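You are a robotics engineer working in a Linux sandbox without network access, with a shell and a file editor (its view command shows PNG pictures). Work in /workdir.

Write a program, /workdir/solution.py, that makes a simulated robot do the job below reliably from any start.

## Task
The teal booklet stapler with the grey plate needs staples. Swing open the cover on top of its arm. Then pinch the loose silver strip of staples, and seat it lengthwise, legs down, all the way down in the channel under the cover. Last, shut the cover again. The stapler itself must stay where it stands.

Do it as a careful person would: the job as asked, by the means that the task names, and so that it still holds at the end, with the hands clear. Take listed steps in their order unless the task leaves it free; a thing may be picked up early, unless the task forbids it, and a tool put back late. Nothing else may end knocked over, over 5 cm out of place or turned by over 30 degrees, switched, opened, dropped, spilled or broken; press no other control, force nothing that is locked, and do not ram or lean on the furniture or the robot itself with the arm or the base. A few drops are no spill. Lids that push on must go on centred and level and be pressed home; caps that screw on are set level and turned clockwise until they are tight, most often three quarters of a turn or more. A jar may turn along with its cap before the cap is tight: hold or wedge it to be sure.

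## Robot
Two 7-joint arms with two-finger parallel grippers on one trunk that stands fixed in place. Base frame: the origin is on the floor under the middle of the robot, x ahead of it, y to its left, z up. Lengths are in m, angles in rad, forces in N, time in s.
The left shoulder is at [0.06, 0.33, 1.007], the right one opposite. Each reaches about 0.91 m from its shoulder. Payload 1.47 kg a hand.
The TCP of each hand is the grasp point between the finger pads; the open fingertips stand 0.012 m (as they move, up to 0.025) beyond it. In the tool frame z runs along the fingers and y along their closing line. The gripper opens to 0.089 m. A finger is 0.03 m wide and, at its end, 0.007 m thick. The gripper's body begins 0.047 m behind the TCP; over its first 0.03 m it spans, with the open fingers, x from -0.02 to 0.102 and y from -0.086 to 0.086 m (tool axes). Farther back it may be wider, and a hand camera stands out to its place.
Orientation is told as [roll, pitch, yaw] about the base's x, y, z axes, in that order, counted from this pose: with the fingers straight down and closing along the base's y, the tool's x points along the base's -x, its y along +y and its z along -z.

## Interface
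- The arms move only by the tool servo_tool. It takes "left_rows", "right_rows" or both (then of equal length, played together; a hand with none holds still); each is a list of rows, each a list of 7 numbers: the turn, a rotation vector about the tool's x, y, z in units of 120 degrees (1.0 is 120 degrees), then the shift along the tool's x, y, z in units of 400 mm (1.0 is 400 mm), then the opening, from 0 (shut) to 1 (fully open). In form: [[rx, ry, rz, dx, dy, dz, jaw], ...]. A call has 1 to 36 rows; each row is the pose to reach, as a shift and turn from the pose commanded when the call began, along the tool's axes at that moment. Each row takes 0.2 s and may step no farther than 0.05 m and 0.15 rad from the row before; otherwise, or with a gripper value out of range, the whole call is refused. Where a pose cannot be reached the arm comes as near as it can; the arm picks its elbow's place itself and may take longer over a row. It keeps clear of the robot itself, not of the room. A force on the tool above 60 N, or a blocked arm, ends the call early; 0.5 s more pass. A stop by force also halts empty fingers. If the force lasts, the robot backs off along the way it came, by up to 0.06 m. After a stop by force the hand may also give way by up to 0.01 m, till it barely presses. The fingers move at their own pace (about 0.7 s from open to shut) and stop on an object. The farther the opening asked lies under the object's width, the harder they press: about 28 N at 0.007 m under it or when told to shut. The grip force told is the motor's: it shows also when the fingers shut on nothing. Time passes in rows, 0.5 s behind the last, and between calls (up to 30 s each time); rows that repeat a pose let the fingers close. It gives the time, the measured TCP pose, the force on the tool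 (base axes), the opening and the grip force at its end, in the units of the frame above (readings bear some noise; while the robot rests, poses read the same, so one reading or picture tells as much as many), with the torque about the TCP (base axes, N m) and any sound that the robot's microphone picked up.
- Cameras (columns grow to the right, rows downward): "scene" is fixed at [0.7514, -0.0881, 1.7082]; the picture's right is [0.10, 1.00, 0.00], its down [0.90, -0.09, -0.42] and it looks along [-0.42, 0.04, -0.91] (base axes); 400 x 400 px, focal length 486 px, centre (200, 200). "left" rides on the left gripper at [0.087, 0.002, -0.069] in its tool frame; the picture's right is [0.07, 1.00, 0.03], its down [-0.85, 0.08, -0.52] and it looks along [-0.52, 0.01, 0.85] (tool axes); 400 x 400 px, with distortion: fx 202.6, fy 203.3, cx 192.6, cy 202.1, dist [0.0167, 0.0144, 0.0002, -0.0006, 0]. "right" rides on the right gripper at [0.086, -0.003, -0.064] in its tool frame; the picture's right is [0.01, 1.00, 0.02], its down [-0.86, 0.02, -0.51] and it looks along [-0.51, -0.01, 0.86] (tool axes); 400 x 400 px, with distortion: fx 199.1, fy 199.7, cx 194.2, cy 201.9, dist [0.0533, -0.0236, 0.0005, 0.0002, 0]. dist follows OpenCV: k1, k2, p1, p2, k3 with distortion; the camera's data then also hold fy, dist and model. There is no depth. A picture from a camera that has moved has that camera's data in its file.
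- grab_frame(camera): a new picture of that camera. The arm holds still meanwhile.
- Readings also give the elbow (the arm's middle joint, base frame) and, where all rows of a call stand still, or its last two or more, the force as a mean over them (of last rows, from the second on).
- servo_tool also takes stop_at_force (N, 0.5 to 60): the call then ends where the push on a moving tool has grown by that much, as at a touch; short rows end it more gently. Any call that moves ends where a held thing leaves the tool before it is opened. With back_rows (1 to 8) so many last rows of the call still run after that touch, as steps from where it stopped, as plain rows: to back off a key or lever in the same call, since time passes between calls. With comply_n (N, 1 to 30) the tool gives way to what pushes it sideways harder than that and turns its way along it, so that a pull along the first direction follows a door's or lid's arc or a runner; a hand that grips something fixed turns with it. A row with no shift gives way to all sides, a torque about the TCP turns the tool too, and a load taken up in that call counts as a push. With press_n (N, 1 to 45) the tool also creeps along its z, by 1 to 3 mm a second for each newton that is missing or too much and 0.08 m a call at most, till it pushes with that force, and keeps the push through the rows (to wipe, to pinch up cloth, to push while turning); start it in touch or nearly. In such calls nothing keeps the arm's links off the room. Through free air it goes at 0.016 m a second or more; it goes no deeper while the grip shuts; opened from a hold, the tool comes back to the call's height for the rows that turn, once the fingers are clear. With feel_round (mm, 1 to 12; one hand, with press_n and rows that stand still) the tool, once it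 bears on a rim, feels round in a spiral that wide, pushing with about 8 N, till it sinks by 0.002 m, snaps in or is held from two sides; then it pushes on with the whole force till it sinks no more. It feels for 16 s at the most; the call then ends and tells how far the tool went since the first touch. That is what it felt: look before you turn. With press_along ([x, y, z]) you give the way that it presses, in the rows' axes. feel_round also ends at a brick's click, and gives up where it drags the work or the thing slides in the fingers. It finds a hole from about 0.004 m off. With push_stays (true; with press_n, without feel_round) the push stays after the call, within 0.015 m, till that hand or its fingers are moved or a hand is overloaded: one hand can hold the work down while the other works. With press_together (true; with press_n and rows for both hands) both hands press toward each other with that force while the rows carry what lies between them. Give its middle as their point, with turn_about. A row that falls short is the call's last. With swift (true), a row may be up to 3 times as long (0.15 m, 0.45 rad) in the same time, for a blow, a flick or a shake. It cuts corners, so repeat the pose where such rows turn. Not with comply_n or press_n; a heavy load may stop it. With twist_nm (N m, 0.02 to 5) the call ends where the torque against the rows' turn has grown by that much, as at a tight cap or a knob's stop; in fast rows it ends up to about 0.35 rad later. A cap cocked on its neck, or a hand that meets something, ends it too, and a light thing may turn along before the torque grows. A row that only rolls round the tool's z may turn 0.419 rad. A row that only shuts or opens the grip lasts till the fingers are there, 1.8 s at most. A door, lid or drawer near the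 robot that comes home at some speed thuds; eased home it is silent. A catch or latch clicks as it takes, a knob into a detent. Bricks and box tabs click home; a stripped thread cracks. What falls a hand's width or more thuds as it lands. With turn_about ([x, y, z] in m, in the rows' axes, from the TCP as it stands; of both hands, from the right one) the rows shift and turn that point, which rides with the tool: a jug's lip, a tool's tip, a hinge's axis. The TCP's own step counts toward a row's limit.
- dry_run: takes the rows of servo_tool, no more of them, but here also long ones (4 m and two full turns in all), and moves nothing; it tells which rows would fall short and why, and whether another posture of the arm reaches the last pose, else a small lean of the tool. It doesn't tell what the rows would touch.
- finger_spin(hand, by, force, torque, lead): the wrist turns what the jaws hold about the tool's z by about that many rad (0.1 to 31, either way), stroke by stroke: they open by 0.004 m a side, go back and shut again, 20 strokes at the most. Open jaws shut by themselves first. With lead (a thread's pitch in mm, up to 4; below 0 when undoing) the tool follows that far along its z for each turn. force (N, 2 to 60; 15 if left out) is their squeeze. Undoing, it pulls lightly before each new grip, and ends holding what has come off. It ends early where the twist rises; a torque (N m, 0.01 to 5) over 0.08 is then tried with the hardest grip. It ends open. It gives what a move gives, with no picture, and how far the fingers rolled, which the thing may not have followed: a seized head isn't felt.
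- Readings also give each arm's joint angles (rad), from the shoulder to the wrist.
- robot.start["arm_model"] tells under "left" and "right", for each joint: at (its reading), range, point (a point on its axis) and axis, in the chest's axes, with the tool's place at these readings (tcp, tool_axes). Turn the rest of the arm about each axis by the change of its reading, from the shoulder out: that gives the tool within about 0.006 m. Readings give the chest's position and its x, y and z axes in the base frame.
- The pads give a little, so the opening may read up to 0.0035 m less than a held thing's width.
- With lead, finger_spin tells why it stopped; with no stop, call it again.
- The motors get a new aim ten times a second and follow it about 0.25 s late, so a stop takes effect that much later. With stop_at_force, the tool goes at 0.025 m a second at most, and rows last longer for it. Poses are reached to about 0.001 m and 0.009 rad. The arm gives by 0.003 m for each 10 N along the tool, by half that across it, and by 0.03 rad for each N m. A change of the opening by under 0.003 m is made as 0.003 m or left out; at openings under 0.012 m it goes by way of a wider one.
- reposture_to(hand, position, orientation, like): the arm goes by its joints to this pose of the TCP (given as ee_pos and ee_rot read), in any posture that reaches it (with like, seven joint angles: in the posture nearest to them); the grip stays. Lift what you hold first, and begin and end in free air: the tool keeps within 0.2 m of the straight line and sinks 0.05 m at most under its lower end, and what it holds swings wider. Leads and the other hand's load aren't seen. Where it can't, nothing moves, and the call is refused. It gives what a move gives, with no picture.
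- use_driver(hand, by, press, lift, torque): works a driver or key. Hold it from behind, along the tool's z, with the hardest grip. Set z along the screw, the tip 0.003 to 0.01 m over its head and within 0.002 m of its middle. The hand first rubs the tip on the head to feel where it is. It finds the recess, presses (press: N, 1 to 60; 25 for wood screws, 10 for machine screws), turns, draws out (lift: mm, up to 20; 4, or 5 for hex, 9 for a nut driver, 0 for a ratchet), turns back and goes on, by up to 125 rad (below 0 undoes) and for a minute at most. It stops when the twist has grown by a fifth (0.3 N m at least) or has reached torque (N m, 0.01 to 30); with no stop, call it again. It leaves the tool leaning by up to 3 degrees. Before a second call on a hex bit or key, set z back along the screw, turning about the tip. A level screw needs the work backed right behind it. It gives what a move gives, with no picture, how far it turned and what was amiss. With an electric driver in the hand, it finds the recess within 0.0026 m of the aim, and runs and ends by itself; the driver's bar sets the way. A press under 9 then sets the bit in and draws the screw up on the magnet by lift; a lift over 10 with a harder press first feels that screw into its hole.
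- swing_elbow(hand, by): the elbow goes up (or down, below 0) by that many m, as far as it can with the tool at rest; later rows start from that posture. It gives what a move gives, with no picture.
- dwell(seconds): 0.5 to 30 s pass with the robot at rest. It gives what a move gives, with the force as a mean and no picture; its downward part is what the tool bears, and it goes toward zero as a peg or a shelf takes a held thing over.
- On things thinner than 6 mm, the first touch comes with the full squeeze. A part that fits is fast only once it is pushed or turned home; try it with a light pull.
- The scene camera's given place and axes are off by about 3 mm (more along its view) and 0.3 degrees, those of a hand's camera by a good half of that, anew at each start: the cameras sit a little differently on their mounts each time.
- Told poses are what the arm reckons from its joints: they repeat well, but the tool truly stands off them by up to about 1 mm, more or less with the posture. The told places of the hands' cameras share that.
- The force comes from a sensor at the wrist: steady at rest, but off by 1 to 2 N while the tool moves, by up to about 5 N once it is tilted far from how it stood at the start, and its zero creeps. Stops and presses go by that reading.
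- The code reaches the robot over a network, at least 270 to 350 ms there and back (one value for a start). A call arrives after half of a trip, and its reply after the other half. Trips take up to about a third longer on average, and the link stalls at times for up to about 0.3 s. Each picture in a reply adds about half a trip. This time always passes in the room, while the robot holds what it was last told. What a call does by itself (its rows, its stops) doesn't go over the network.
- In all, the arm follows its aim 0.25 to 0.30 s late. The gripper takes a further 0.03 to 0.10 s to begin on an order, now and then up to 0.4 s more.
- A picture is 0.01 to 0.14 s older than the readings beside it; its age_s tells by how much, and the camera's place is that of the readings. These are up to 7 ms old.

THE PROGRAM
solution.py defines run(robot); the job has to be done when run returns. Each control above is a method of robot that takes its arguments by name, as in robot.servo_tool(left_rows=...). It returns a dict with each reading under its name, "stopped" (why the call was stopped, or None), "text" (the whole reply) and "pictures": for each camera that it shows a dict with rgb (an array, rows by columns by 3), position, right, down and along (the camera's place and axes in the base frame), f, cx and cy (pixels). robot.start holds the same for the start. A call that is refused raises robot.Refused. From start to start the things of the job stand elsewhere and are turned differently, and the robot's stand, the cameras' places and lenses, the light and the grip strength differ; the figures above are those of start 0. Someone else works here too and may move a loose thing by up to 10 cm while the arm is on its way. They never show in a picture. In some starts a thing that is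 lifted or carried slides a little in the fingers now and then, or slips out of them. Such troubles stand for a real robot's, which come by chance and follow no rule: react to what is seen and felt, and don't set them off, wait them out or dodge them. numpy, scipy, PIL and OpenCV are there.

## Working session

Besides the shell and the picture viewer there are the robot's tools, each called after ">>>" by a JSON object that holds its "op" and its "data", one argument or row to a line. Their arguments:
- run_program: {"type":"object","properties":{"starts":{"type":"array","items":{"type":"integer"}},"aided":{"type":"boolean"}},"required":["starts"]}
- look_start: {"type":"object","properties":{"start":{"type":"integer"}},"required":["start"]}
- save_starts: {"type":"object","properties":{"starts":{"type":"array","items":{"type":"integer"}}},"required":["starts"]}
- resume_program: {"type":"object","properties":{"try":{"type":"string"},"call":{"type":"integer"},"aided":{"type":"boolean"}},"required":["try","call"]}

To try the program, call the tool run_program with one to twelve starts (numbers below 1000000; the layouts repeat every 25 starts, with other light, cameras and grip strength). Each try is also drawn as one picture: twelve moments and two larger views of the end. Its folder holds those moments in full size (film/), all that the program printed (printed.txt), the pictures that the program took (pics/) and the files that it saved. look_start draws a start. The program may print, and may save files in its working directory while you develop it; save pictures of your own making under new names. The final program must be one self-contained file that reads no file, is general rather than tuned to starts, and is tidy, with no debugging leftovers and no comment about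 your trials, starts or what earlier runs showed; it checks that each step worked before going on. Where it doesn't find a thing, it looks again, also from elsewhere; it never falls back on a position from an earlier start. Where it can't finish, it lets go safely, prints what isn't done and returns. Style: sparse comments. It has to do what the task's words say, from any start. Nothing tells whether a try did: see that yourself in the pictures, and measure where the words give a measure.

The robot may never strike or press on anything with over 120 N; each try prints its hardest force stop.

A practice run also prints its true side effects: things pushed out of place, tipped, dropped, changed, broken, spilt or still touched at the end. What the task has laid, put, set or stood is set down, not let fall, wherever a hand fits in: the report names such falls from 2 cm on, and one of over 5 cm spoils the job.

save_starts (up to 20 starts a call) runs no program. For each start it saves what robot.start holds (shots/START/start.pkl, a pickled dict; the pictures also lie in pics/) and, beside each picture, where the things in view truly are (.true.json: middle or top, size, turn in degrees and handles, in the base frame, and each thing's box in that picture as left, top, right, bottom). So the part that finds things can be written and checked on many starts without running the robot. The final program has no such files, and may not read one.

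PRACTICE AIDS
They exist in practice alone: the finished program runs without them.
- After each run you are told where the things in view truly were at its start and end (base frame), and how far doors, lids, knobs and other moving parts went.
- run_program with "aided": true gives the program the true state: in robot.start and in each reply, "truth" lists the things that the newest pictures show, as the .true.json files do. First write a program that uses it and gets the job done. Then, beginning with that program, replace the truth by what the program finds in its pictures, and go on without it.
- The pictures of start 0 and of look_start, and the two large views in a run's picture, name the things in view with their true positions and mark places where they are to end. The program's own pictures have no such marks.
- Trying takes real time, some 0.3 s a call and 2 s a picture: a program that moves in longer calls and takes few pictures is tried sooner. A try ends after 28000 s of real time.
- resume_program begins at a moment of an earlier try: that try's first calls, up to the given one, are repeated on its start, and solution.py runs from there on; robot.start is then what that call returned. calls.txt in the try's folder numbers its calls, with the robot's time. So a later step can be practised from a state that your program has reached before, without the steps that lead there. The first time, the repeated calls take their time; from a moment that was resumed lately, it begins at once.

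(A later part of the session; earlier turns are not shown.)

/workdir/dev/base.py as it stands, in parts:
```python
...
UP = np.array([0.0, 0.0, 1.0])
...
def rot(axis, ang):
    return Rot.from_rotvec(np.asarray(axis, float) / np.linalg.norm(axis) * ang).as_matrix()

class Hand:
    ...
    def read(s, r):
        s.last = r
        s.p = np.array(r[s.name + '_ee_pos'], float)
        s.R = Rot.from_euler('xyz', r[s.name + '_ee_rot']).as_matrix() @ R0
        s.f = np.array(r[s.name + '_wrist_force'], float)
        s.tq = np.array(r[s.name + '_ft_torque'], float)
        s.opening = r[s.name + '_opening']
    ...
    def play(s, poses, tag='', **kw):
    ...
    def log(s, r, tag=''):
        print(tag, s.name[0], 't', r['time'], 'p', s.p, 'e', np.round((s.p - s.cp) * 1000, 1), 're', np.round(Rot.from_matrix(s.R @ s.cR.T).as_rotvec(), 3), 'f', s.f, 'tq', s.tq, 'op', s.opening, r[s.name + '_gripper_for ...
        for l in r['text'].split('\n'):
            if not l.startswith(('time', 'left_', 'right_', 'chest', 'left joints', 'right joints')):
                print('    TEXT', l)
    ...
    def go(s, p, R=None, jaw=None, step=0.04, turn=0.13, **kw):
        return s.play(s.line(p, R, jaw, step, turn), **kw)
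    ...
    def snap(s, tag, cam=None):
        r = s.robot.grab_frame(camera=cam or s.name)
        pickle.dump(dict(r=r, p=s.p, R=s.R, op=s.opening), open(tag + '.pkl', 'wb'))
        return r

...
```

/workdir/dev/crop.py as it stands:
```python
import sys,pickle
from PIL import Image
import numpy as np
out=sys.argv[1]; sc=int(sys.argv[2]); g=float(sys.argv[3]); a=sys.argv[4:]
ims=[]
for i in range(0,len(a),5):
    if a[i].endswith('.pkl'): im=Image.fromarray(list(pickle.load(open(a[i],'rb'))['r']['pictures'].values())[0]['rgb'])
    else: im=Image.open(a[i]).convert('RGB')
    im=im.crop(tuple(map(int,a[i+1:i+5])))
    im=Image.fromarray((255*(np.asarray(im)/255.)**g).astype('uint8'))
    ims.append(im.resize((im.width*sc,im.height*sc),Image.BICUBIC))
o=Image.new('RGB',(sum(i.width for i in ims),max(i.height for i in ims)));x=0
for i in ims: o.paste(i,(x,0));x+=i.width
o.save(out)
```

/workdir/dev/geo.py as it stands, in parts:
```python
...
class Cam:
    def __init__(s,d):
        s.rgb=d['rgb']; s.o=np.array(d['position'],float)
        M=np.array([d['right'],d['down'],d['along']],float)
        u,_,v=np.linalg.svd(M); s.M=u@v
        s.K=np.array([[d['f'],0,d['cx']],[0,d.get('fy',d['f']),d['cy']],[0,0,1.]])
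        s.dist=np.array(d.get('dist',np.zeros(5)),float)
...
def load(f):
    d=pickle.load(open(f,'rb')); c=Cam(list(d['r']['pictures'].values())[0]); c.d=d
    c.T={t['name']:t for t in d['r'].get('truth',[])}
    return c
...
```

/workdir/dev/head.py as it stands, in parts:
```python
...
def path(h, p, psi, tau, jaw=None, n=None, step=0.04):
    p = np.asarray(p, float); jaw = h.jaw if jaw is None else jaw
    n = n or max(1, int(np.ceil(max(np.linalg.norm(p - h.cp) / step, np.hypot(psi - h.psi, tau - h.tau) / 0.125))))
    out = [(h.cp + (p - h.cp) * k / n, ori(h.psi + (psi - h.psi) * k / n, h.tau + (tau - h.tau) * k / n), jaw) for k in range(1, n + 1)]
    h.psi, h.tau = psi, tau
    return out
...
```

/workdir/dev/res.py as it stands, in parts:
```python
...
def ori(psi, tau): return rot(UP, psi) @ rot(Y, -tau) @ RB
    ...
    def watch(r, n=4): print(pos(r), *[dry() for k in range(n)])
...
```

>>> {"op": "resume_program", "data": {
  "try": "033_start3",
  "call": 39,
  "aided": true
}}

```text
start 3: the program ran to its end; ended at 84 s after 16 calls; force stops 0; side effects: none; picture: runs/048_start3/film.png
truly, at the start (base frame, m): stapler cover middle [0.502, 0.011, 0.869], turned to -0.0 degrees (shut 0.0, open 100.0); strip of staples middle [0.465, 0.22, 0.808], turned 164.0 degrees; stapler magazine top [0.511, 0.012, 0.852], turned 93.0 degrees; stapler arm middle [0.511, 0.012, 0.851], turned to -0.0 degrees (shut 0.0, open 11.0); tumbler middle [0.555, -0.251, 0.851], turned 178.0 degrees
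truly, at the end (base frame, m): stapler cover middle [0.406, 0.0, 0.928], turned to 94.9 degrees (shut 0.0, open 100.0); strip of staples middle [0.46, 0.001, 0.844], turned 180.0 degrees; stapler magazine top [0.515, 0.005, 0.852], turned 93.0 degrees; stapler arm middle [0.515, 0.005, 0.851], turned to -0.0 degrees (shut 0.0, open 11.0); booklet stapler middle [0.546, 0.007, 0.836], turned 93.0 degrees; tumbler middle [0.555, -0.251, 0.851], turned 178.0 degrees; tag punch middle [0.763, -0.137, 0.83], turned -75.0 degrees; pencil middle [0.806, 0.156, 0.808], turned -15.0 degrees; pencil middle [0.833, 0.119, 0.808], turned -15.0 degrees; pencil middle [0.786, 0.223, 0.808], turned -3.0 degrees; treat pouch middle [0.716, 0.348, 0.809]
truly, parts that move: stapler cover turns from 0 (shut) to 100 (open) degrees: -0 at the start, -0 to 94.9 on the way, 94.9 at the end; stapler arm turns from 0 (shut) to 11 (open) degrees: -0 at the start, -0 to 4.3 on the way, -0 at the end
rim [113.8   0.4  -6.8] [0.1 0.1 0.6] 0.0127 rel [116.4  -0.5 -14.7] [ 0.2  5.8 31.5] 0.0137 4.3 78.8
92/0/-21 92/2/-18 91/1/-19 92/1/-19 92/1/-18
up [116.3   0.2   8. ] [ 0.2  0.5 -0.7] 0.0173 46/1/-14 30/-2/-14 29/-2/-15 29/-2/-15 29/-2/-15 29/-2/-15 29/-2/-15
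```

```bash
cd /workdir && cat > dev/ex27.py <<'E'
    L.go(tip(0.075, 0.004), R)
    L.go(tip(0.075, -0.02), step=0.001, stop_at_force=2, tag='rim'); p0 = L.cp + 0.001 * Q[:, 2]
    L.go(p0); j = 0.02 / 0.0889; X = Q[:, 0]
    r = L.play([(p0 + 0.0095 * k * X, R, j) for k in range(1, 5)], tag='rel'); watch(r, 4)
    watch(L.go(L.cp + 0.03 * UP), 2)
    L.go(piv + S @ [0.14, 0.16, 0.1], ori(yaw - D(60), D(25))); watch(L.snap('e'), 1)
    RH = ori(yaw, D(20))
    push = lambda a: piv + S @ rot(Y, -a - inc) @ [0.125, 0, 0.007] - RH @ [0.015, 0, 0.0257]
    H.go(push(a0 + D(15)) + 0.1 * UP, RH, jaw=0); H.go(push(a0 + D(15)))
    r = H.play([(push(D(a)), RH, 0) for a in (88, 66, 44, 22, 0, -2, 18)]); print('click' in r['text'], 'thud' in r['text'], r['stopped']); watch(r, 6)
E
cat dev/base.py dev/res.py dev/ex27.py > solution.py
```

```text
(no output)
```

>>> {"op": "resume_program", "data": {
  "try": "033_start3",
  "call": 39,
  "aided": true
}}

```text
start 3: the program ran to its end; ended at 99 s after 24 calls; force stops 0; side effects: none; picture: runs/049_start3/film.png
truly, at the start (base frame, m): stapler cover middle [0.502, 0.011, 0.869], turned to -0.0 degrees (shut 0.0, open 100.0); strip of staples middle [0.465, 0.22, 0.808], turned 164.0 degrees; stapler magazine top [0.511, 0.012, 0.852], turned 93.0 degrees; stapler arm middle [0.511, 0.012, 0.851], turned to -0.0 degrees (shut 0.0, open 11.0); tumbler middle [0.555, -0.251, 0.851], turned 178.0 degrees
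truly, at the end (base frame, m): stapler cover middle [0.505, 0.013, 0.869], turned to -0.0 degrees (shut 0.0, open 100.0); strip of staples middle [0.46, 0.013, 0.844], turned -175.0 degrees; stapler magazine top [0.515, 0.014, 0.852], turned 93.0 degrees; stapler arm middle [0.515, 0.014, 0.851], turned to -0.0 degrees (shut 0.0, open 11.0); booklet stapler middle [0.546, 0.015, 0.836], turned 93.0 degrees; treat pouch middle [0.716, 0.348, 0.809]; pencil middle [0.786, 0.223, 0.808], turned -3.0 degrees; tumbler middle [0.555, -0.251, 0.851], turned 178.0 degrees; pencil middle [0.806, 0.156, 0.808], turned -15.0 degrees; pencil middle [0.833, 0.119, 0.808], turned -15.0 degrees; tag punch middle [0.763, -0.137, 0.83], turned -75.0 degrees; small parcel middle [0.721, 0.478, 0.837], turned 6.0 degrees; treat pouch middle [0.86, 0.364, 0.809]
truly, parts that move: stapler cover turns from 0 (shut) to 100 (open) degrees: -0 at the start, -0 to 94.7 on the way, -0 at the end; stapler arm turns from 0 (shut) to 11 (open) degrees: -0 at the start, -0 to -0 on the way, -0 at the end
rim [76.  -0.1 -7.3] [0.3 0.1 0.3] 0.0127 rel [114.    0.2  -6.8] [-0.1  0.2  0. ] 0.0199 29/1/-15 29/1/-15 29/1/-15 29/1/-15 29/1/-15
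29/1/-15 29/1/-15 29/1/-15
29/1/-15 29/1/-15
True False None
30/1/-15 30/1/-15 30/1/-15 30/1/-15 30/1/-15 30/1/-15 30/1/-15
```

```bash
cd /workdir && python3 - <<'E'
s=open('dev/ex27.py').read()
s=s.replace("[(p0 + 0.0095 * k * X, R, j) for k in range(1, 5)]","[(p0 + 0.0095 * k * X, R, j if k > 2 else L.jaw) for k in range(1, 5)]")
s=s.replace("    watch(L.go(L.cp + 0.03 * UP), 2)\n","    watch(L.go(L.cp + 0.03 * UP), 2)\n    if int(dry().split('/')[0]) < 40: return\n")
open('dev/ex27.py','w').write(s)
E
cat dev/base.py dev/res.py dev/ex27.py > solution.py
```

```text
(no output)
```

>>> {"op": "resume_program", "data": {
  "try": "033_start3",
  "call": 39,
  "aided": true
}}

```text
start 3: the program ran to its end; ended at 85 s after 13 calls; force stops 0; side effects: none; picture: runs/050_start3/film.png
truly, at the start (base frame, m): stapler cover middle [0.502, 0.011, 0.869], turned to -0.0 degrees (shut 0.0, open 100.0); strip of staples middle [0.465, 0.22, 0.808], turned 164.0 degrees; stapler magazine top [0.511, 0.012, 0.852], turned 93.0 degrees; stapler arm middle [0.511, 0.012, 0.851], turned to -0.0 degrees (shut 0.0, open 11.0); tumbler middle [0.555, -0.251, 0.851], turned 178.0 degrees
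truly, at the end (base frame, m): stapler cover middle [0.403, 0.007, 0.928], turned to 94.7 degrees (shut 0.0, open 100.0); strip of staples middle [0.457, 0.007, 0.844], turned -179.0 degrees; stapler arm middle [0.512, 0.012, 0.851], turned to -0.0 degrees (shut 0.0, open 11.0); booklet stapler middle [0.543, 0.014, 0.836], turned 93.0 degrees; tumbler middle [0.555, -0.251, 0.851], turned 178.0 degrees; tag punch middle [0.763, -0.137, 0.83], turned -75.0 degrees; pencil middle [0.806, 0.156, 0.808], turned -15.0 degrees; pencil middle [0.833, 0.119, 0.808], turned -15.0 degrees; pencil middle [0.786, 0.223, 0.808], turned -3.0 degrees; treat pouch middle [0.716, 0.348, 0.809]
truly, parts that move: stapler cover turns from 0 (shut) to 100 (open) degrees: -0 at the start, -0 to 94.7 on the way, 94.7 at the end; stapler arm turns from 0 (shut) to 11 (open) degrees: -0 at the start, -0 to -0 on the way, -0 at the end
rim [76.   0.3 -7.4] [-0.2  0.   0.4] 0.0127 rel [113.4  -0.2  -6.2] [0.  0.1 0.1] 0.0199 30/-3/-15 30/-3/-15 30/-3/-15 30/-3/-15 30/-3/-15
30/-3/-15 30/-3/-15 30/-3/-15
```

```bash
cd /workdir && python3 - <<'E'
import pickle,glob
from PIL import Image,ImageDraw
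runs=['033_start3','033_start9','033_start4','020_start1','033_start11']
im=Image.new('RGB',(5*330,3*480))
for i,r in enumerate(runs):
  for j,t in enumerate(['h1','h3','r2']):
    d=pickle.load(open(f'runs/{r}/{t}.pkl','rb'))
    a=Image.fromarray(list(d['r']['pictures'].values())[0]['rgb'][160:320 if j==2 else 320,145:255] if j==2 else list(d['r']['pictures'].values())[0]['rgb'][170:330,145:255]).resize((330,480),Image.BICUBIC); ImageDraw.Draw(a).text((2,2),r+t,fill=(255,255,0))
    im.paste(a,(i*330,j*480))
im.save('dev/m.png')
E
```

```text
(no output)
```

View /workdir/dev/m.png

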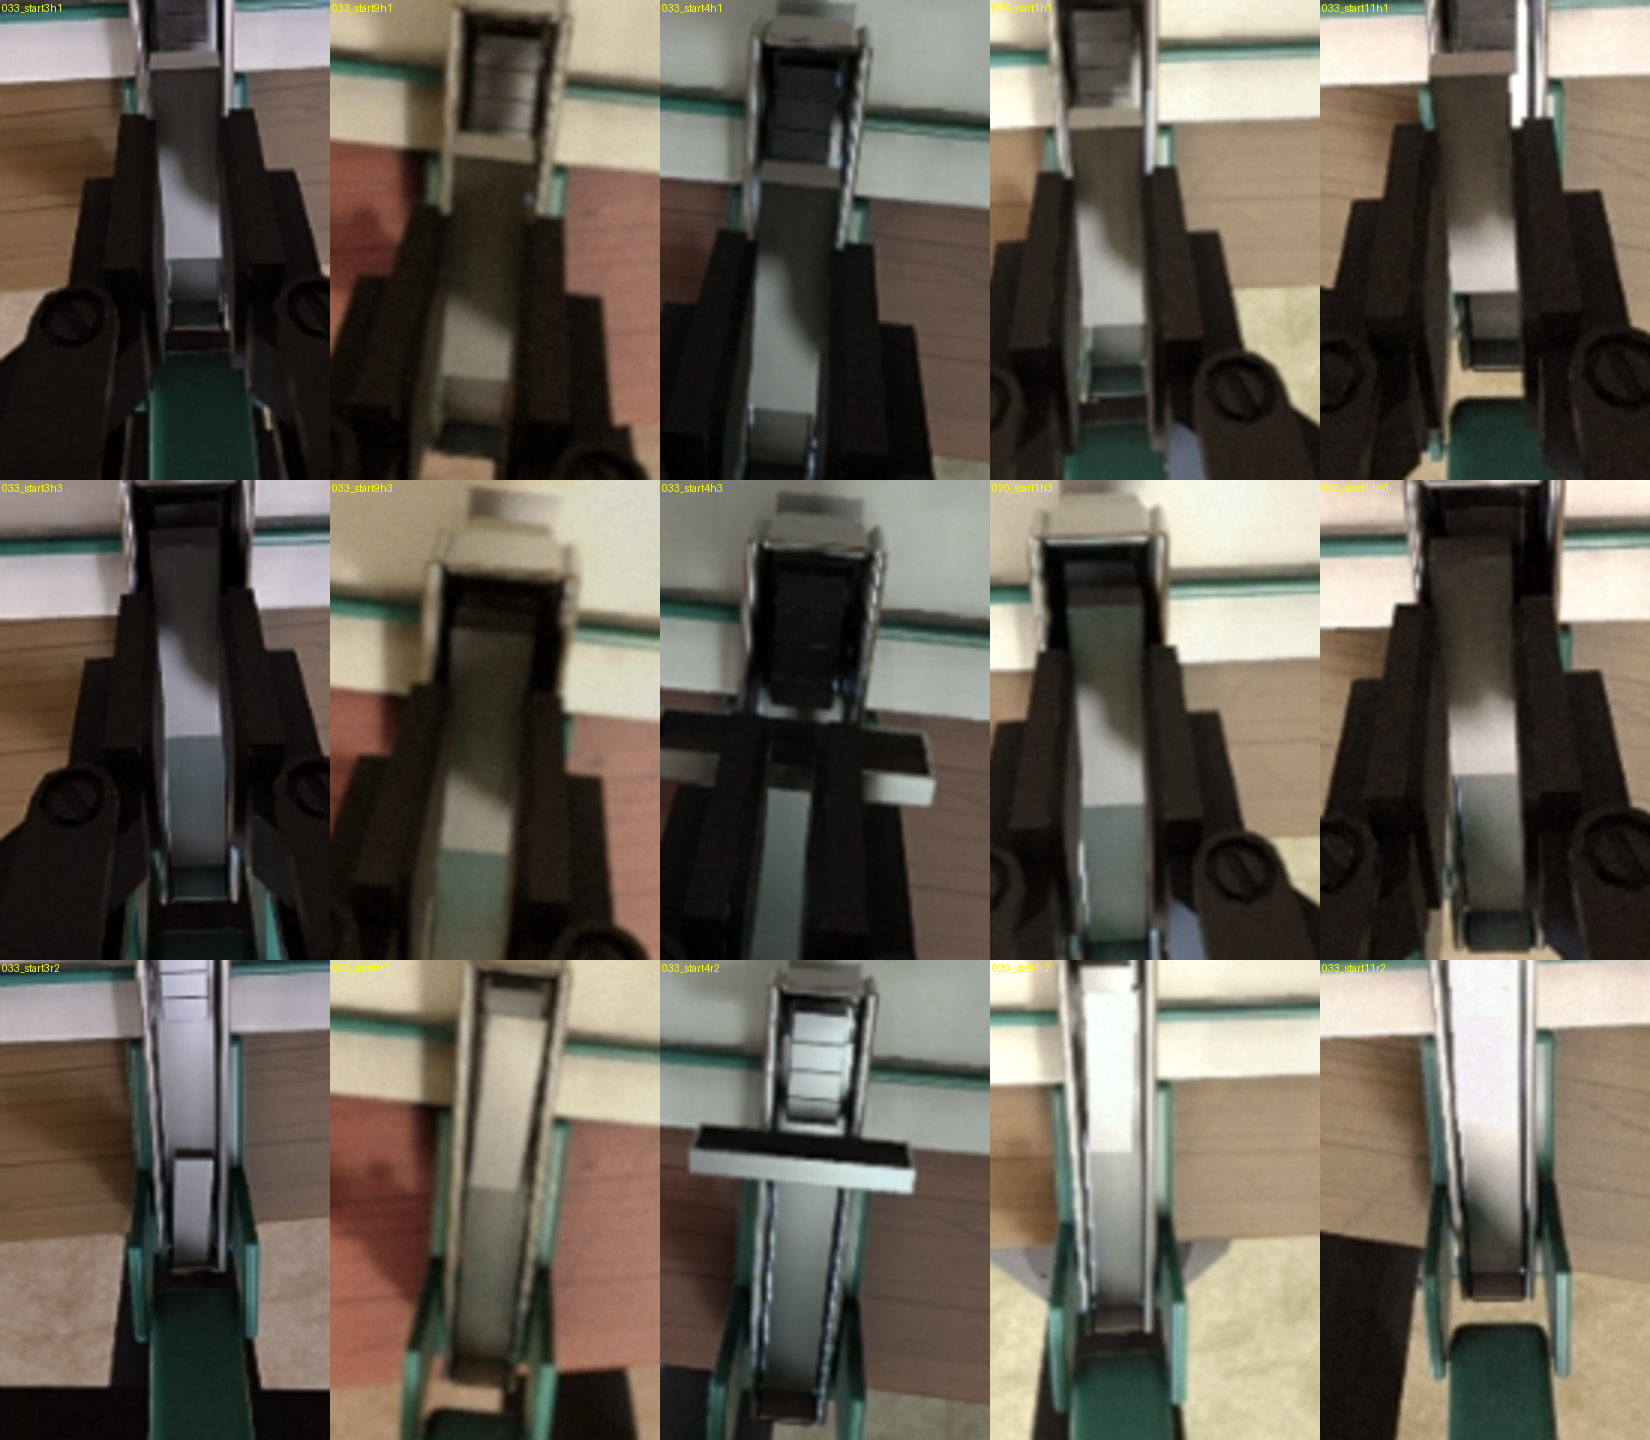

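```bash
cd /workdir && cat > dev/ex28.py <<'E'
    L.go(L.cp + 0.15 * UP + 0.03 * S[:, 0]); L.go([0.52, 0.12, 1.1], ori(0, 0))
    L.go([0.52, 0.05, 1.1], rot([1, 0, 0], -D(80)) @ ori(0, 0))
    H.go([0.45, -0.25, 1.15], ori(0, 0), jaw=1); H.go([0.47, -0.02, 1.1], rot([1, 0, 0], D(80)) @ ori(0, 0)); H.snap('u0')
    L.go([0.52, 0.05, 1.1], rot([1, 0, 0], -D(50)) @ ori(0, 0)); H.snap('u1')
    L.go([0.52, 0.05, 1.1], rot([1, 0, 0], -D(120)) @ ori(0, 0)); H.snap('u2'); H.snap('u3', 'scene')
E
cat dev/base.py dev/res.py dev/ex28.py > solution.py
```

```text
(no output)
```

>>> {"op": "resume_program", "data": {
  "try": "033_start3",
  "call": 39,
  "aided": true
}}

```text
start 3: the program ran to its end; ended at 92 s after 12 calls; force stops 0; side effects: staples a1 is still touched; picture: runs/051_start3/film.png
truly, at the start (base frame, m): stapler cover middle [0.502, 0.011, 0.869], turned to -0.0 degrees (shut 0.0, open 100.0); strip of staples middle [0.465, 0.22, 0.808], turned 164.0 degrees; stapler magazine top [0.511, 0.012, 0.852], turned 93.0 degrees; stapler arm middle [0.511, 0.012, 0.851], turned to -0.0 degrees (shut 0.0, open 11.0); tumbler middle [0.555, -0.251, 0.851], turned 178.0 degrees
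truly, at the end (base frame, m): stapler cover middle [0.403, 0.007, 0.928], turned to 94.7 degrees (shut 0.0, open 100.0); strip of staples middle [0.521, 0.028, 1.112], turned -180.0 degrees; stapler magazine top [0.512, 0.012, 0.852], turned 93.0 degrees; stapler arm middle [0.512, 0.012, 0.851], turned to -0.0 degrees (shut 0.0, open 11.0); booklet stapler middle [0.543, 0.014, 0.836], turned 93.0 degrees; tumbler middle [0.555, -0.251, 0.851], turned 178.0 degrees; pencil middle [0.806, 0.156, 0.808], turned -15.0 degrees; tag punch middle [0.763, -0.137, 0.83], turned -75.0 degrees; pencil middle [0.786, 0.223, 0.808], turned -3.0 degrees; pencil middle [0.833, 0.119, 0.808], turned -15.0 degrees
truly, parts that move: stapler cover turns from 0 (shut) to 100 (open) degrees: -0 at the start, -0 to 94.7 on the way, 94.7 at the end; stapler arm turns from 0 (shut) to 11 (open) degrees: -0 at the start, -0 to -0 on the way, -0 at the end
```

```bash
cd /workdir && r=$(ls -d runs/* | tail -1); python3 dev/crop.py dev/m.png 3 0.7 $r/u0.pkl 110 60 290 260 $r/u1.pkl 110 60 290 260 $r/u2.pkl 110 60 290 260
```

```text
(no output)
```

View /workdir/dev/m.png

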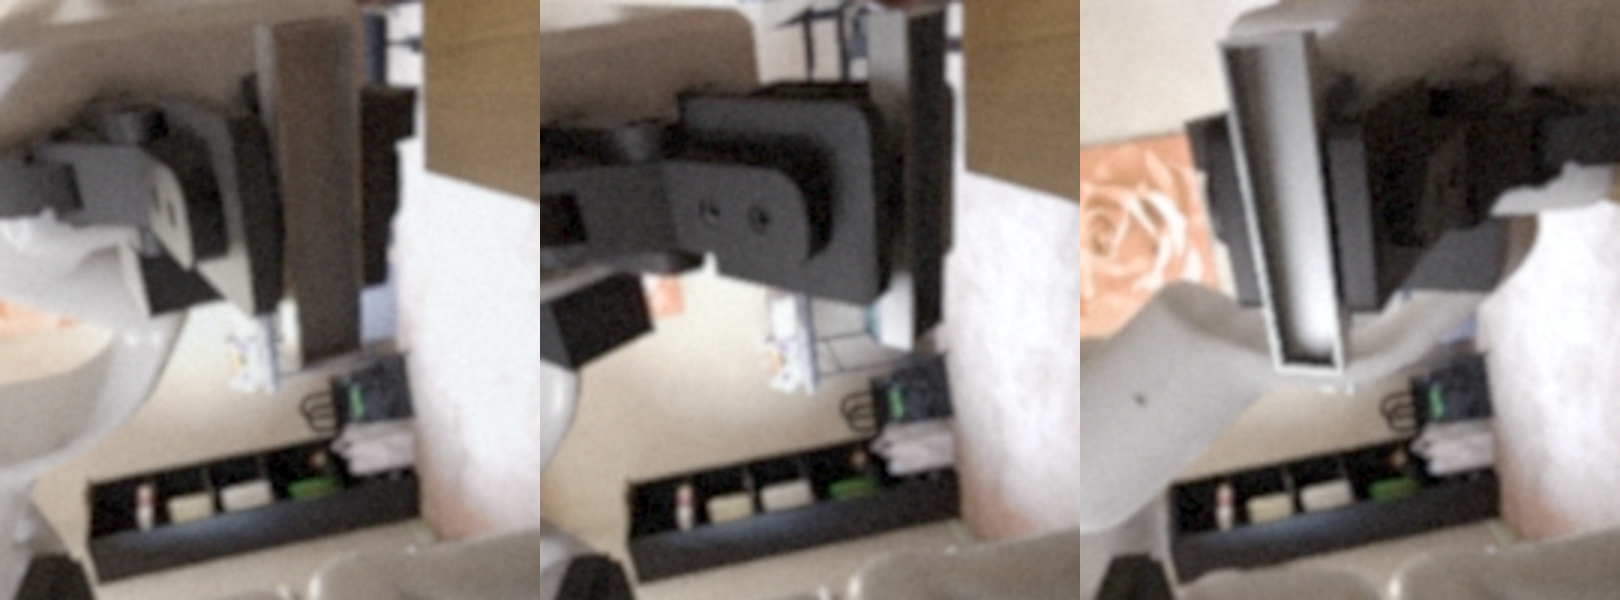

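```bash
cd /workdir && python3 - <<'E'
import json,glob,collections
c=collections.Counter(); 
for f in glob.glob('shots/*/pics/*.true.json'):
    for t in json.load(open(f))['things']:
        if 'stapl' in t['name']: c[(t['name'],str(t.get('size')),t.get('tilt'))]+=1
print(c)
E
cat dev/lay.py | head -30; python3 dev/crop.py dev/m.png 3 0.7 runs/010_start21/f0.pkl 90 60 280 260 runs/010_start21/f1.pkl 100 80 290 280 runs/010_start21/c3.pkl 110 110 290 310
```

```text
Counter({('stapler cover', 'None', None): 195, ('strip of staples', '[0.052, 0.013, 0.006]', 0): 195, ('stapler magazine', '[0.018, 0.09]', None): 195, ('stapler arm', 'None', None): 159, ('booklet stapler', '[0.16, 0.26, 0.062]', 0): 42})
import json,glob,os,numpy as np,cv2
lay={}
for d in glob.glob('/workdir/shots/*'):
    s=int(os.path.basename(d))
    for c in ['scene','left','right']:
        for t in json.load(open(f'{d}/pics/000_{c}.true.json'))['things']:
            k=(t['name'],tuple(np.round(t.get('centre',[0,0])[:2],2))) if 'stapl' not in t['name'] else t['name']
            lay.setdefault(s%25,{}).setdefault(k,t)
if __name__=='__main__':
    im=np.full((1000,1400,3),255,np.uint8)
    px=lambda p:(int(700-p[1]*1400),int(800-p[0]*1400))
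    for s,T in sorted(lay.items()):
        c=T['stapler cover'];piv=np.array(c['pivot']);h=np.array(c['handles'][0]);yaw=np.arctan2(*(h-piv)[1::-1])
        S=np.array([[np.cos(yaw),-np.sin(yaw)],[np.sin(yaw),np.cos(yaw)]])
        for k,t in T.items():
            if 'stapler' in t['name'] or 'size' not in t or 'centre' not in t: continue
            q=S.T@(np.array(t['centre'][:2])-piv[:2]); a=np.radians(t.get('yaw',0))-yaw; sx,sy,sz=t['size']
            P=[q+np.array([[np.cos(a),-np.sin(a)],[np.sin(a),np.cos(a)]])@[i*sx/2,j*sy/2] for i,j in((1,1),(1,-1),(-1,-1),(-1,1))]
            col=(255,0,0) if 'strip' in t['name'] else (0,0,255) if sz>.14 else (0,160,255) if sz>.06 else (180,180,180)
            cv2.polylines(im,[np.array([px(p) for p in P])],True,col,1)
            if sz>.06 or 'strip' in t['name']: cv2.putText(im,f'{s}:{int(sz*100)}',px(q),0,.4,col)
    cv2.polylines(im,[np.array([px(p) for p in [(-.012,.022),(.088,.022),(.088,.08),(.248,.08),(.248,-.08),(.088,-.08),(.088,-.022),(-.012,-.022)]])],True,(0,120,0),2)
    for y in np.arange(-.4,.41,.1): cv2.putText(im,'%.1f'%y,px((-.13,y)),0,.4,(0,0,0)); cv2.line(im,px((-.12,y)),px((.55,y)),(235,235,235))
    cv2.imwrite('/workdir/dev/m.png',im)
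```

View /workdir/dev/m.png

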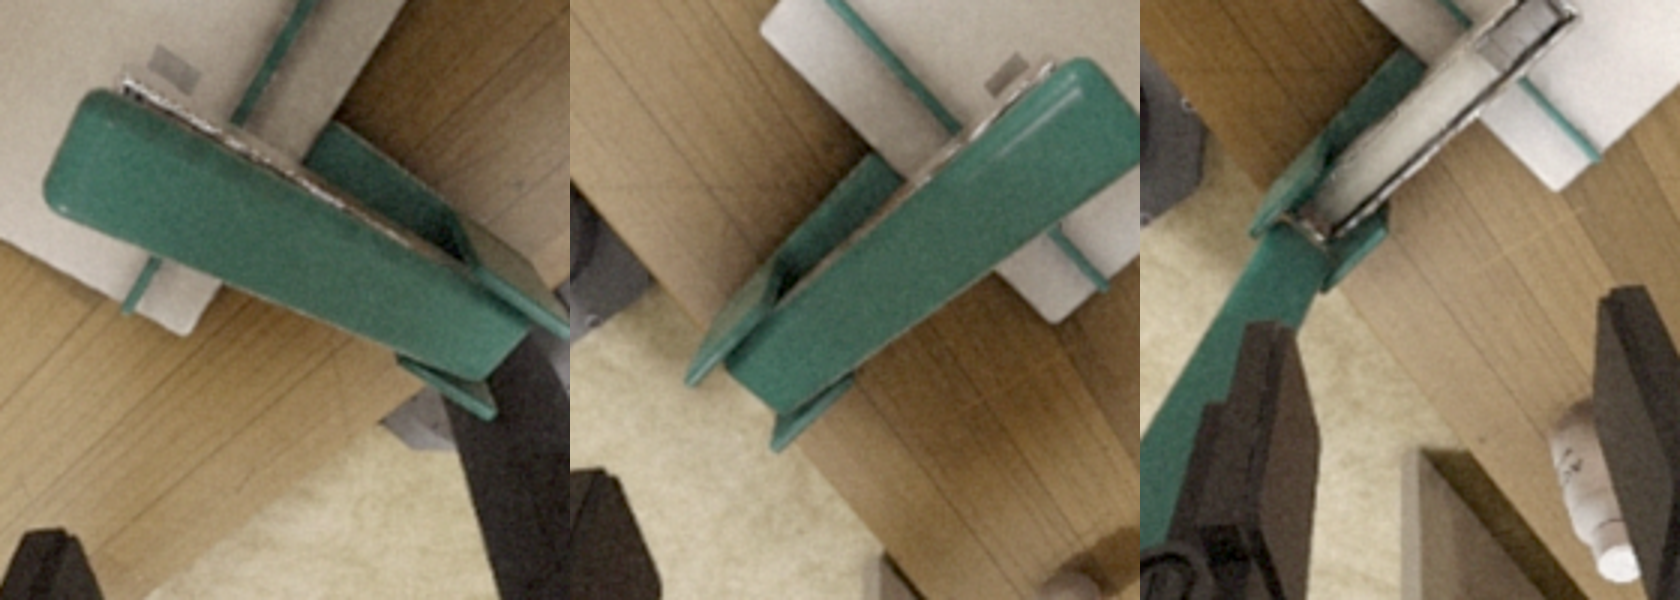

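```bash
mkdir -p /workdir/src && cd /workdir && cat > src/a_geom.py <<'E'
"""Load the teal booklet stapler: open its cover, seat the strip of staples, shut the cover."""
import itertools

import cv2
import numpy as np
from scipy import ndimage, optimize
from scipy.spatial.transform import Rotation

X, Y, Z = np.eye(3)
DEG = np.pi / 180


# ---------------------------------------------------------------- geometry and pictures

def turn(axis, angle):
    return Rotation.from_rotvec(np.multiply(axis, angle)).as_matrix()


def wrap(angle, period=2 * np.pi):
    return (angle + period / 2) % period - period / 2


def unit(v):
    return v / np.maximum(np.linalg.norm(v, axis=-1, keepdims=True), 1e-12)


def corners(low, high):
    return np.array(list(itertools.product(*zip(low, high))), float)


def tip_length(opening):
    """How far the fingertips stand beyond the TCP."""
    return np.interp(opening, [0.025, 0.045, 0.06, 0.089], [0.0255, 0.0242, 0.0216, 0.0125])


def sample(image, uv):
    """Bilinear lookup, zero outside the picture."""
    flat = uv.reshape(-1, 2).astype(np.float32)
    count = len(flat)
    padded = np.pad(flat, ((0, 1024 - count % 1024), (0, 0))).reshape(-1, 1024, 2)
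    values = cv2.remap(image, padded, None, cv2.INTER_LINEAR)
    return values.reshape(-1, *image.shape[2:])[:count].reshape(*uv.shape[:-1], *image.shape[2:])


def chroma(rgb):
    logs = np.log(rgb + 6.0)
    return logs - logs.mean(-1, keepdims=True)


class View:
    """A picture of a hand's camera, with the fingers masked out."""

    def __init__(self, picture, hand):
        self.hand = hand.name
        self.rgb = np.asarray(picture["rgb"], np.float32)
        self.tcp, self.tool, self.opening = hand.pos, hand.rot, hand.opening
        self.origin = np.array(picture["position"], float) + hand.rot @ hand.mount_error
        u, _, v = np.linalg.svd([picture["right"], picture["down"], picture["along"]])
        self.axes = u @ v
        self.focal = np.array([picture["f"], picture.get("fy", picture["f"])])
        self.centre = np.array([picture["cx"], picture["cy"]])
        self.dist = picture.get("dist", np.zeros(5))
        self.clear = self._clear_of_hand()

    def _clear_of_hand(self):
        hidden = np.ones(self.rgb.shape[:2], np.uint8)
        hidden[1:-40, 1:-1] = 0
        gap, tip = self.opening / 2, tip_length(self.opening)
        pad = corners((-0.015, gap, tip - 0.04), (0.015, gap + 0.007, tip))
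        knuckle = corners((-0.011, gap + 0.003, tip - 0.055), (0.011, gap + 0.015, tip - 0.014))
        link = np.vstack([corners((-0.018, gap, tip - 0.06), (0.018, gap + 0.021, tip - 0.044)),
                          corners((-0.018, 0.012, -0.085), (0.018, 0.06, -0.06))])
        for part, side in itertools.product((pad, knuckle, link), (1, -1)):
            uv = self.project(self.tcp + (part * [1, side, 1]) @ self.tool.T, limit=9.0)
            cv2.fillConvexPoly(hidden, cv2.convexHull(np.round(uv).astype(np.int32)), 1)
        return 1.0 - cv2.dilate(hidden, np.ones((9, 9))).astype(np.float32)

    def project(self, points, limit=2.4):
        local = (points - self.origin) @ self.axes.T
        xy = local[..., :2] / np.maximum(local[..., 2:], 1e-6)
        x, y = xy[..., 0], xy[..., 1]
        outside = x * x + y * y > limit
        r2 = np.minimum(x * x + y * y, 2.4)
        k1, k2, p1, p2, k3 = self.dist
        gain = 1 + r2 * (k1 + r2 * (k2 + r2 * k3))
        bent = np.stack([x * gain + 2 * p1 * x * y + p2 * (r2 + 2 * x * x),
                         y * gain + 2 * p2 * x * y + p1 * (r2 + 2 * y * y)], -1)
        return np.where(outside[..., None], -999.0, bent * self.focal + self.centre)

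    def colours(self, points):
        """The colours at these points, and which of the points are in sight."""
        uv = self.project(points)
        return sample(self.rgb, uv), sample(self.clear, uv) > 0.99


class Grid:
    """A level raster in the base frame."""

    def __init__(self, low, high, step):
        self.low, self.step = np.array(low, float), step
        self.xy = np.stack(np.meshgrid(*(np.arange(a, b, step) for a, b in zip(low, high)), indexing="ij"), -1)

    def at(self, z):
        return np.dstack([self.xy, np.full(self.xy.shape[:2], z)])

    def lookup(self, raster, points):
        return sample(raster.astype(np.float32), ((points[..., :2] - self.low) / self.step)[..., ::-1])


def masked_median(values, seen):
    """Median over the first axis, counting only what is seen."""
    ordered = np.sort(np.where(seen, values, np.inf), axis=0)
    count = np.broadcast_to(seen, values.shape).sum(0)
    middle = np.stack([np.maximum(count - 1, 0) // 2, count // 2])
    return np.where(count > 0, np.take_along_axis(ordered, middle, 0).mean(0), 0.0)


def patch_kernel(patches, yaw, step):
    """A filter that averages over weighted rectangles (x0, x1, y0, y1, weight) turned by yaw."""
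    reach = max(np.hypot(max(-p[0], p[1]), max(-p[2], p[3])) for p in patches)
    ticks = np.arange(-int(reach / step) - 1, int(reach / step) + 2) * step
    x, y = np.moveaxis(np.stack(np.meshgrid(ticks, ticks, indexing="ij"), -1) @ turn(Z, yaw)[:2, :2], -1, 0)
    kernel = np.zeros(x.shape, np.float32)
    for x0, x1, y0, y1, weight in patches:
        inside = np.clip(np.minimum.reduce([x - x0, x1 - x, y - y0, y1 - y]) / step + 0.5, 0, 1)
        kernel += weight * inside / inside.sum()
    return kernel
E
cat > dev/data.py <<'E'
import pickle,glob,os,sys,time,types
import numpy as np
np.set_printoptions(suppress=True,precision=4,linewidth=200)
for f in sorted(glob.glob('/workdir/src/[a-d]_*.py')): exec(compile(open(f).read(),f,'exec'))
def load(f,mount=None):
    d=pickle.load(open(f,'rb')); name,pic=list(d['r']['pictures'].items())[0]
    v=View(pic,types.SimpleNamespace(name=name,pos=d['p'],rot=d['R'],opening=d['op'],mount_error=(mount or {}).get(name,np.zeros(3))))
    v.T={t['name']:t for t in d['r'].get('truth',[])}; v.all=d['r'].get('truth',[]); v.tag=os.path.basename(f)[:-4]; v.file=f
    return v
def true_pose(T):
    c=T['stapler cover']; piv=np.array(c['pivot']); a=np.radians(c['now'])
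    pts=[np.array(T[k][f]).reshape(-1)[:2]-piv[:2] for k,f in (('stapler arm','handles'),('booklet stapler','centre'),('stapler magazine','top'),('stapler arm','centre')) if k in T]
    if a<0.6: pts.append(np.array(c['handles'][0][:2])-piv[:2])
    if not pts: return None
    d=sum(p*np.linalg.norm(p) for p in pts)
    return np.array([*piv,np.arctan2(d[1],d[0]),a])
def save(ims,cols,f='/workdir/dev/m.png'):
    ims=[np.dstack([i]*3) if i.ndim==2 else i for i in ims]
    h=max(i.shape[0] for i in ims);w=max(i.shape[1] for i in ims)
    o=np.zeros((h*((len(ims)+cols-1)//cols),w*cols,3),np.uint8)
    for k,i in enumerate(ims): o[k//cols*h:k//cols*h+i.shape[0],k%cols*w:k%cols*w+i.shape[1]]=np.clip(i,0,255)
    cv2.imwrite(f,o[...,::-1])
E
cat > dev/t2.py <<'E'
from data import *
ims=[]
for f in ['010_start9/svl00','010_start9/f3','010_start9/p2','010_start9/pg','033_start11/a','033_start11/h1','033_start4/p2','033_start4/b']:
    v=load(f'../runs/{f}.pkl'); im=v.rgb.copy(); im[...,2]+=(1-v.clear)*90; ims.append(im[150:])
save(ims,4)
E
cd dev && python3 t2.py
```

```text
(no output)
```

View /workdir/dev/m.png

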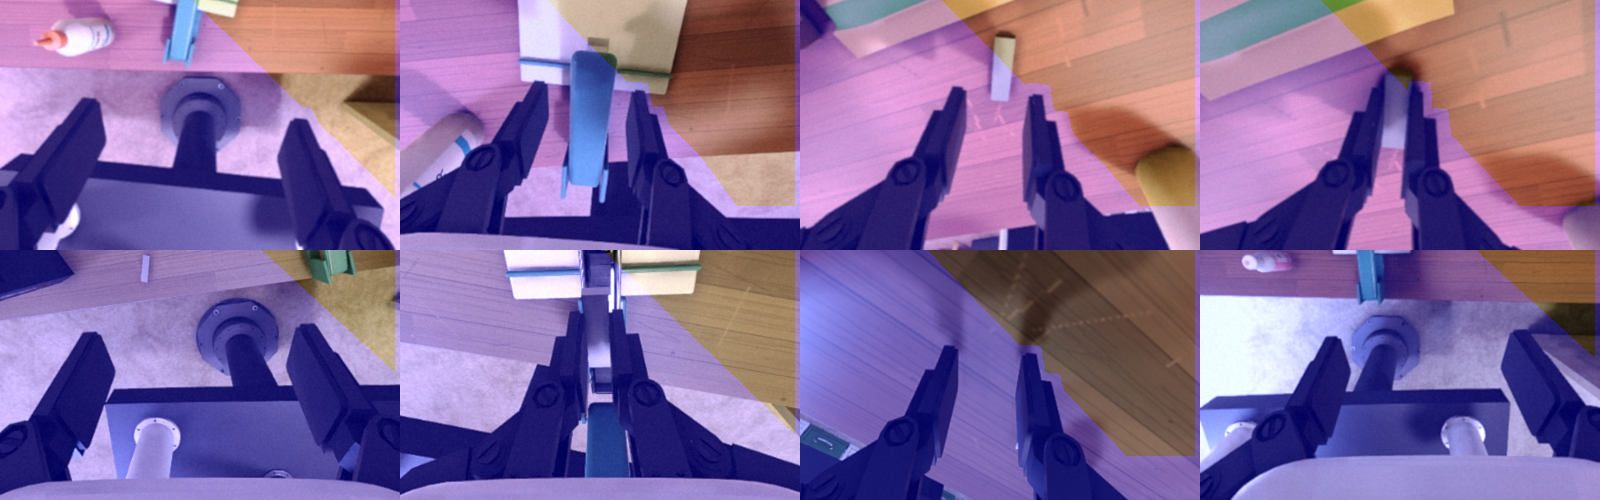

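```bash
cd /workdir && python3 - <<'E'
s=open('src/a_geom.py').read()
s=s.replace("hidden[1:-40, 1:-1] = 0","hidden[1:-1, 1:-1] = 0")
s=s.replace("""        for part, side in itertools.product((pad, knuckle, link), (1, -1)):""","""        body = corners((0.0, 0.0, -0.082), (0.038, 0.06, -0.068))
        for part, side in itertools.product((pad, knuckle, link, body), (1, -1)):""")
s=s.replace("limit=9.0","limit=np.inf")
s=s.replace("np.maximum(local[..., 2:], 1e-6)","np.maximum(local[..., 2:], 1e-3)")
open('src/a_geom.py','w').write(s)
E
cd dev && python3 t2.py
```

```text
(no output)
```

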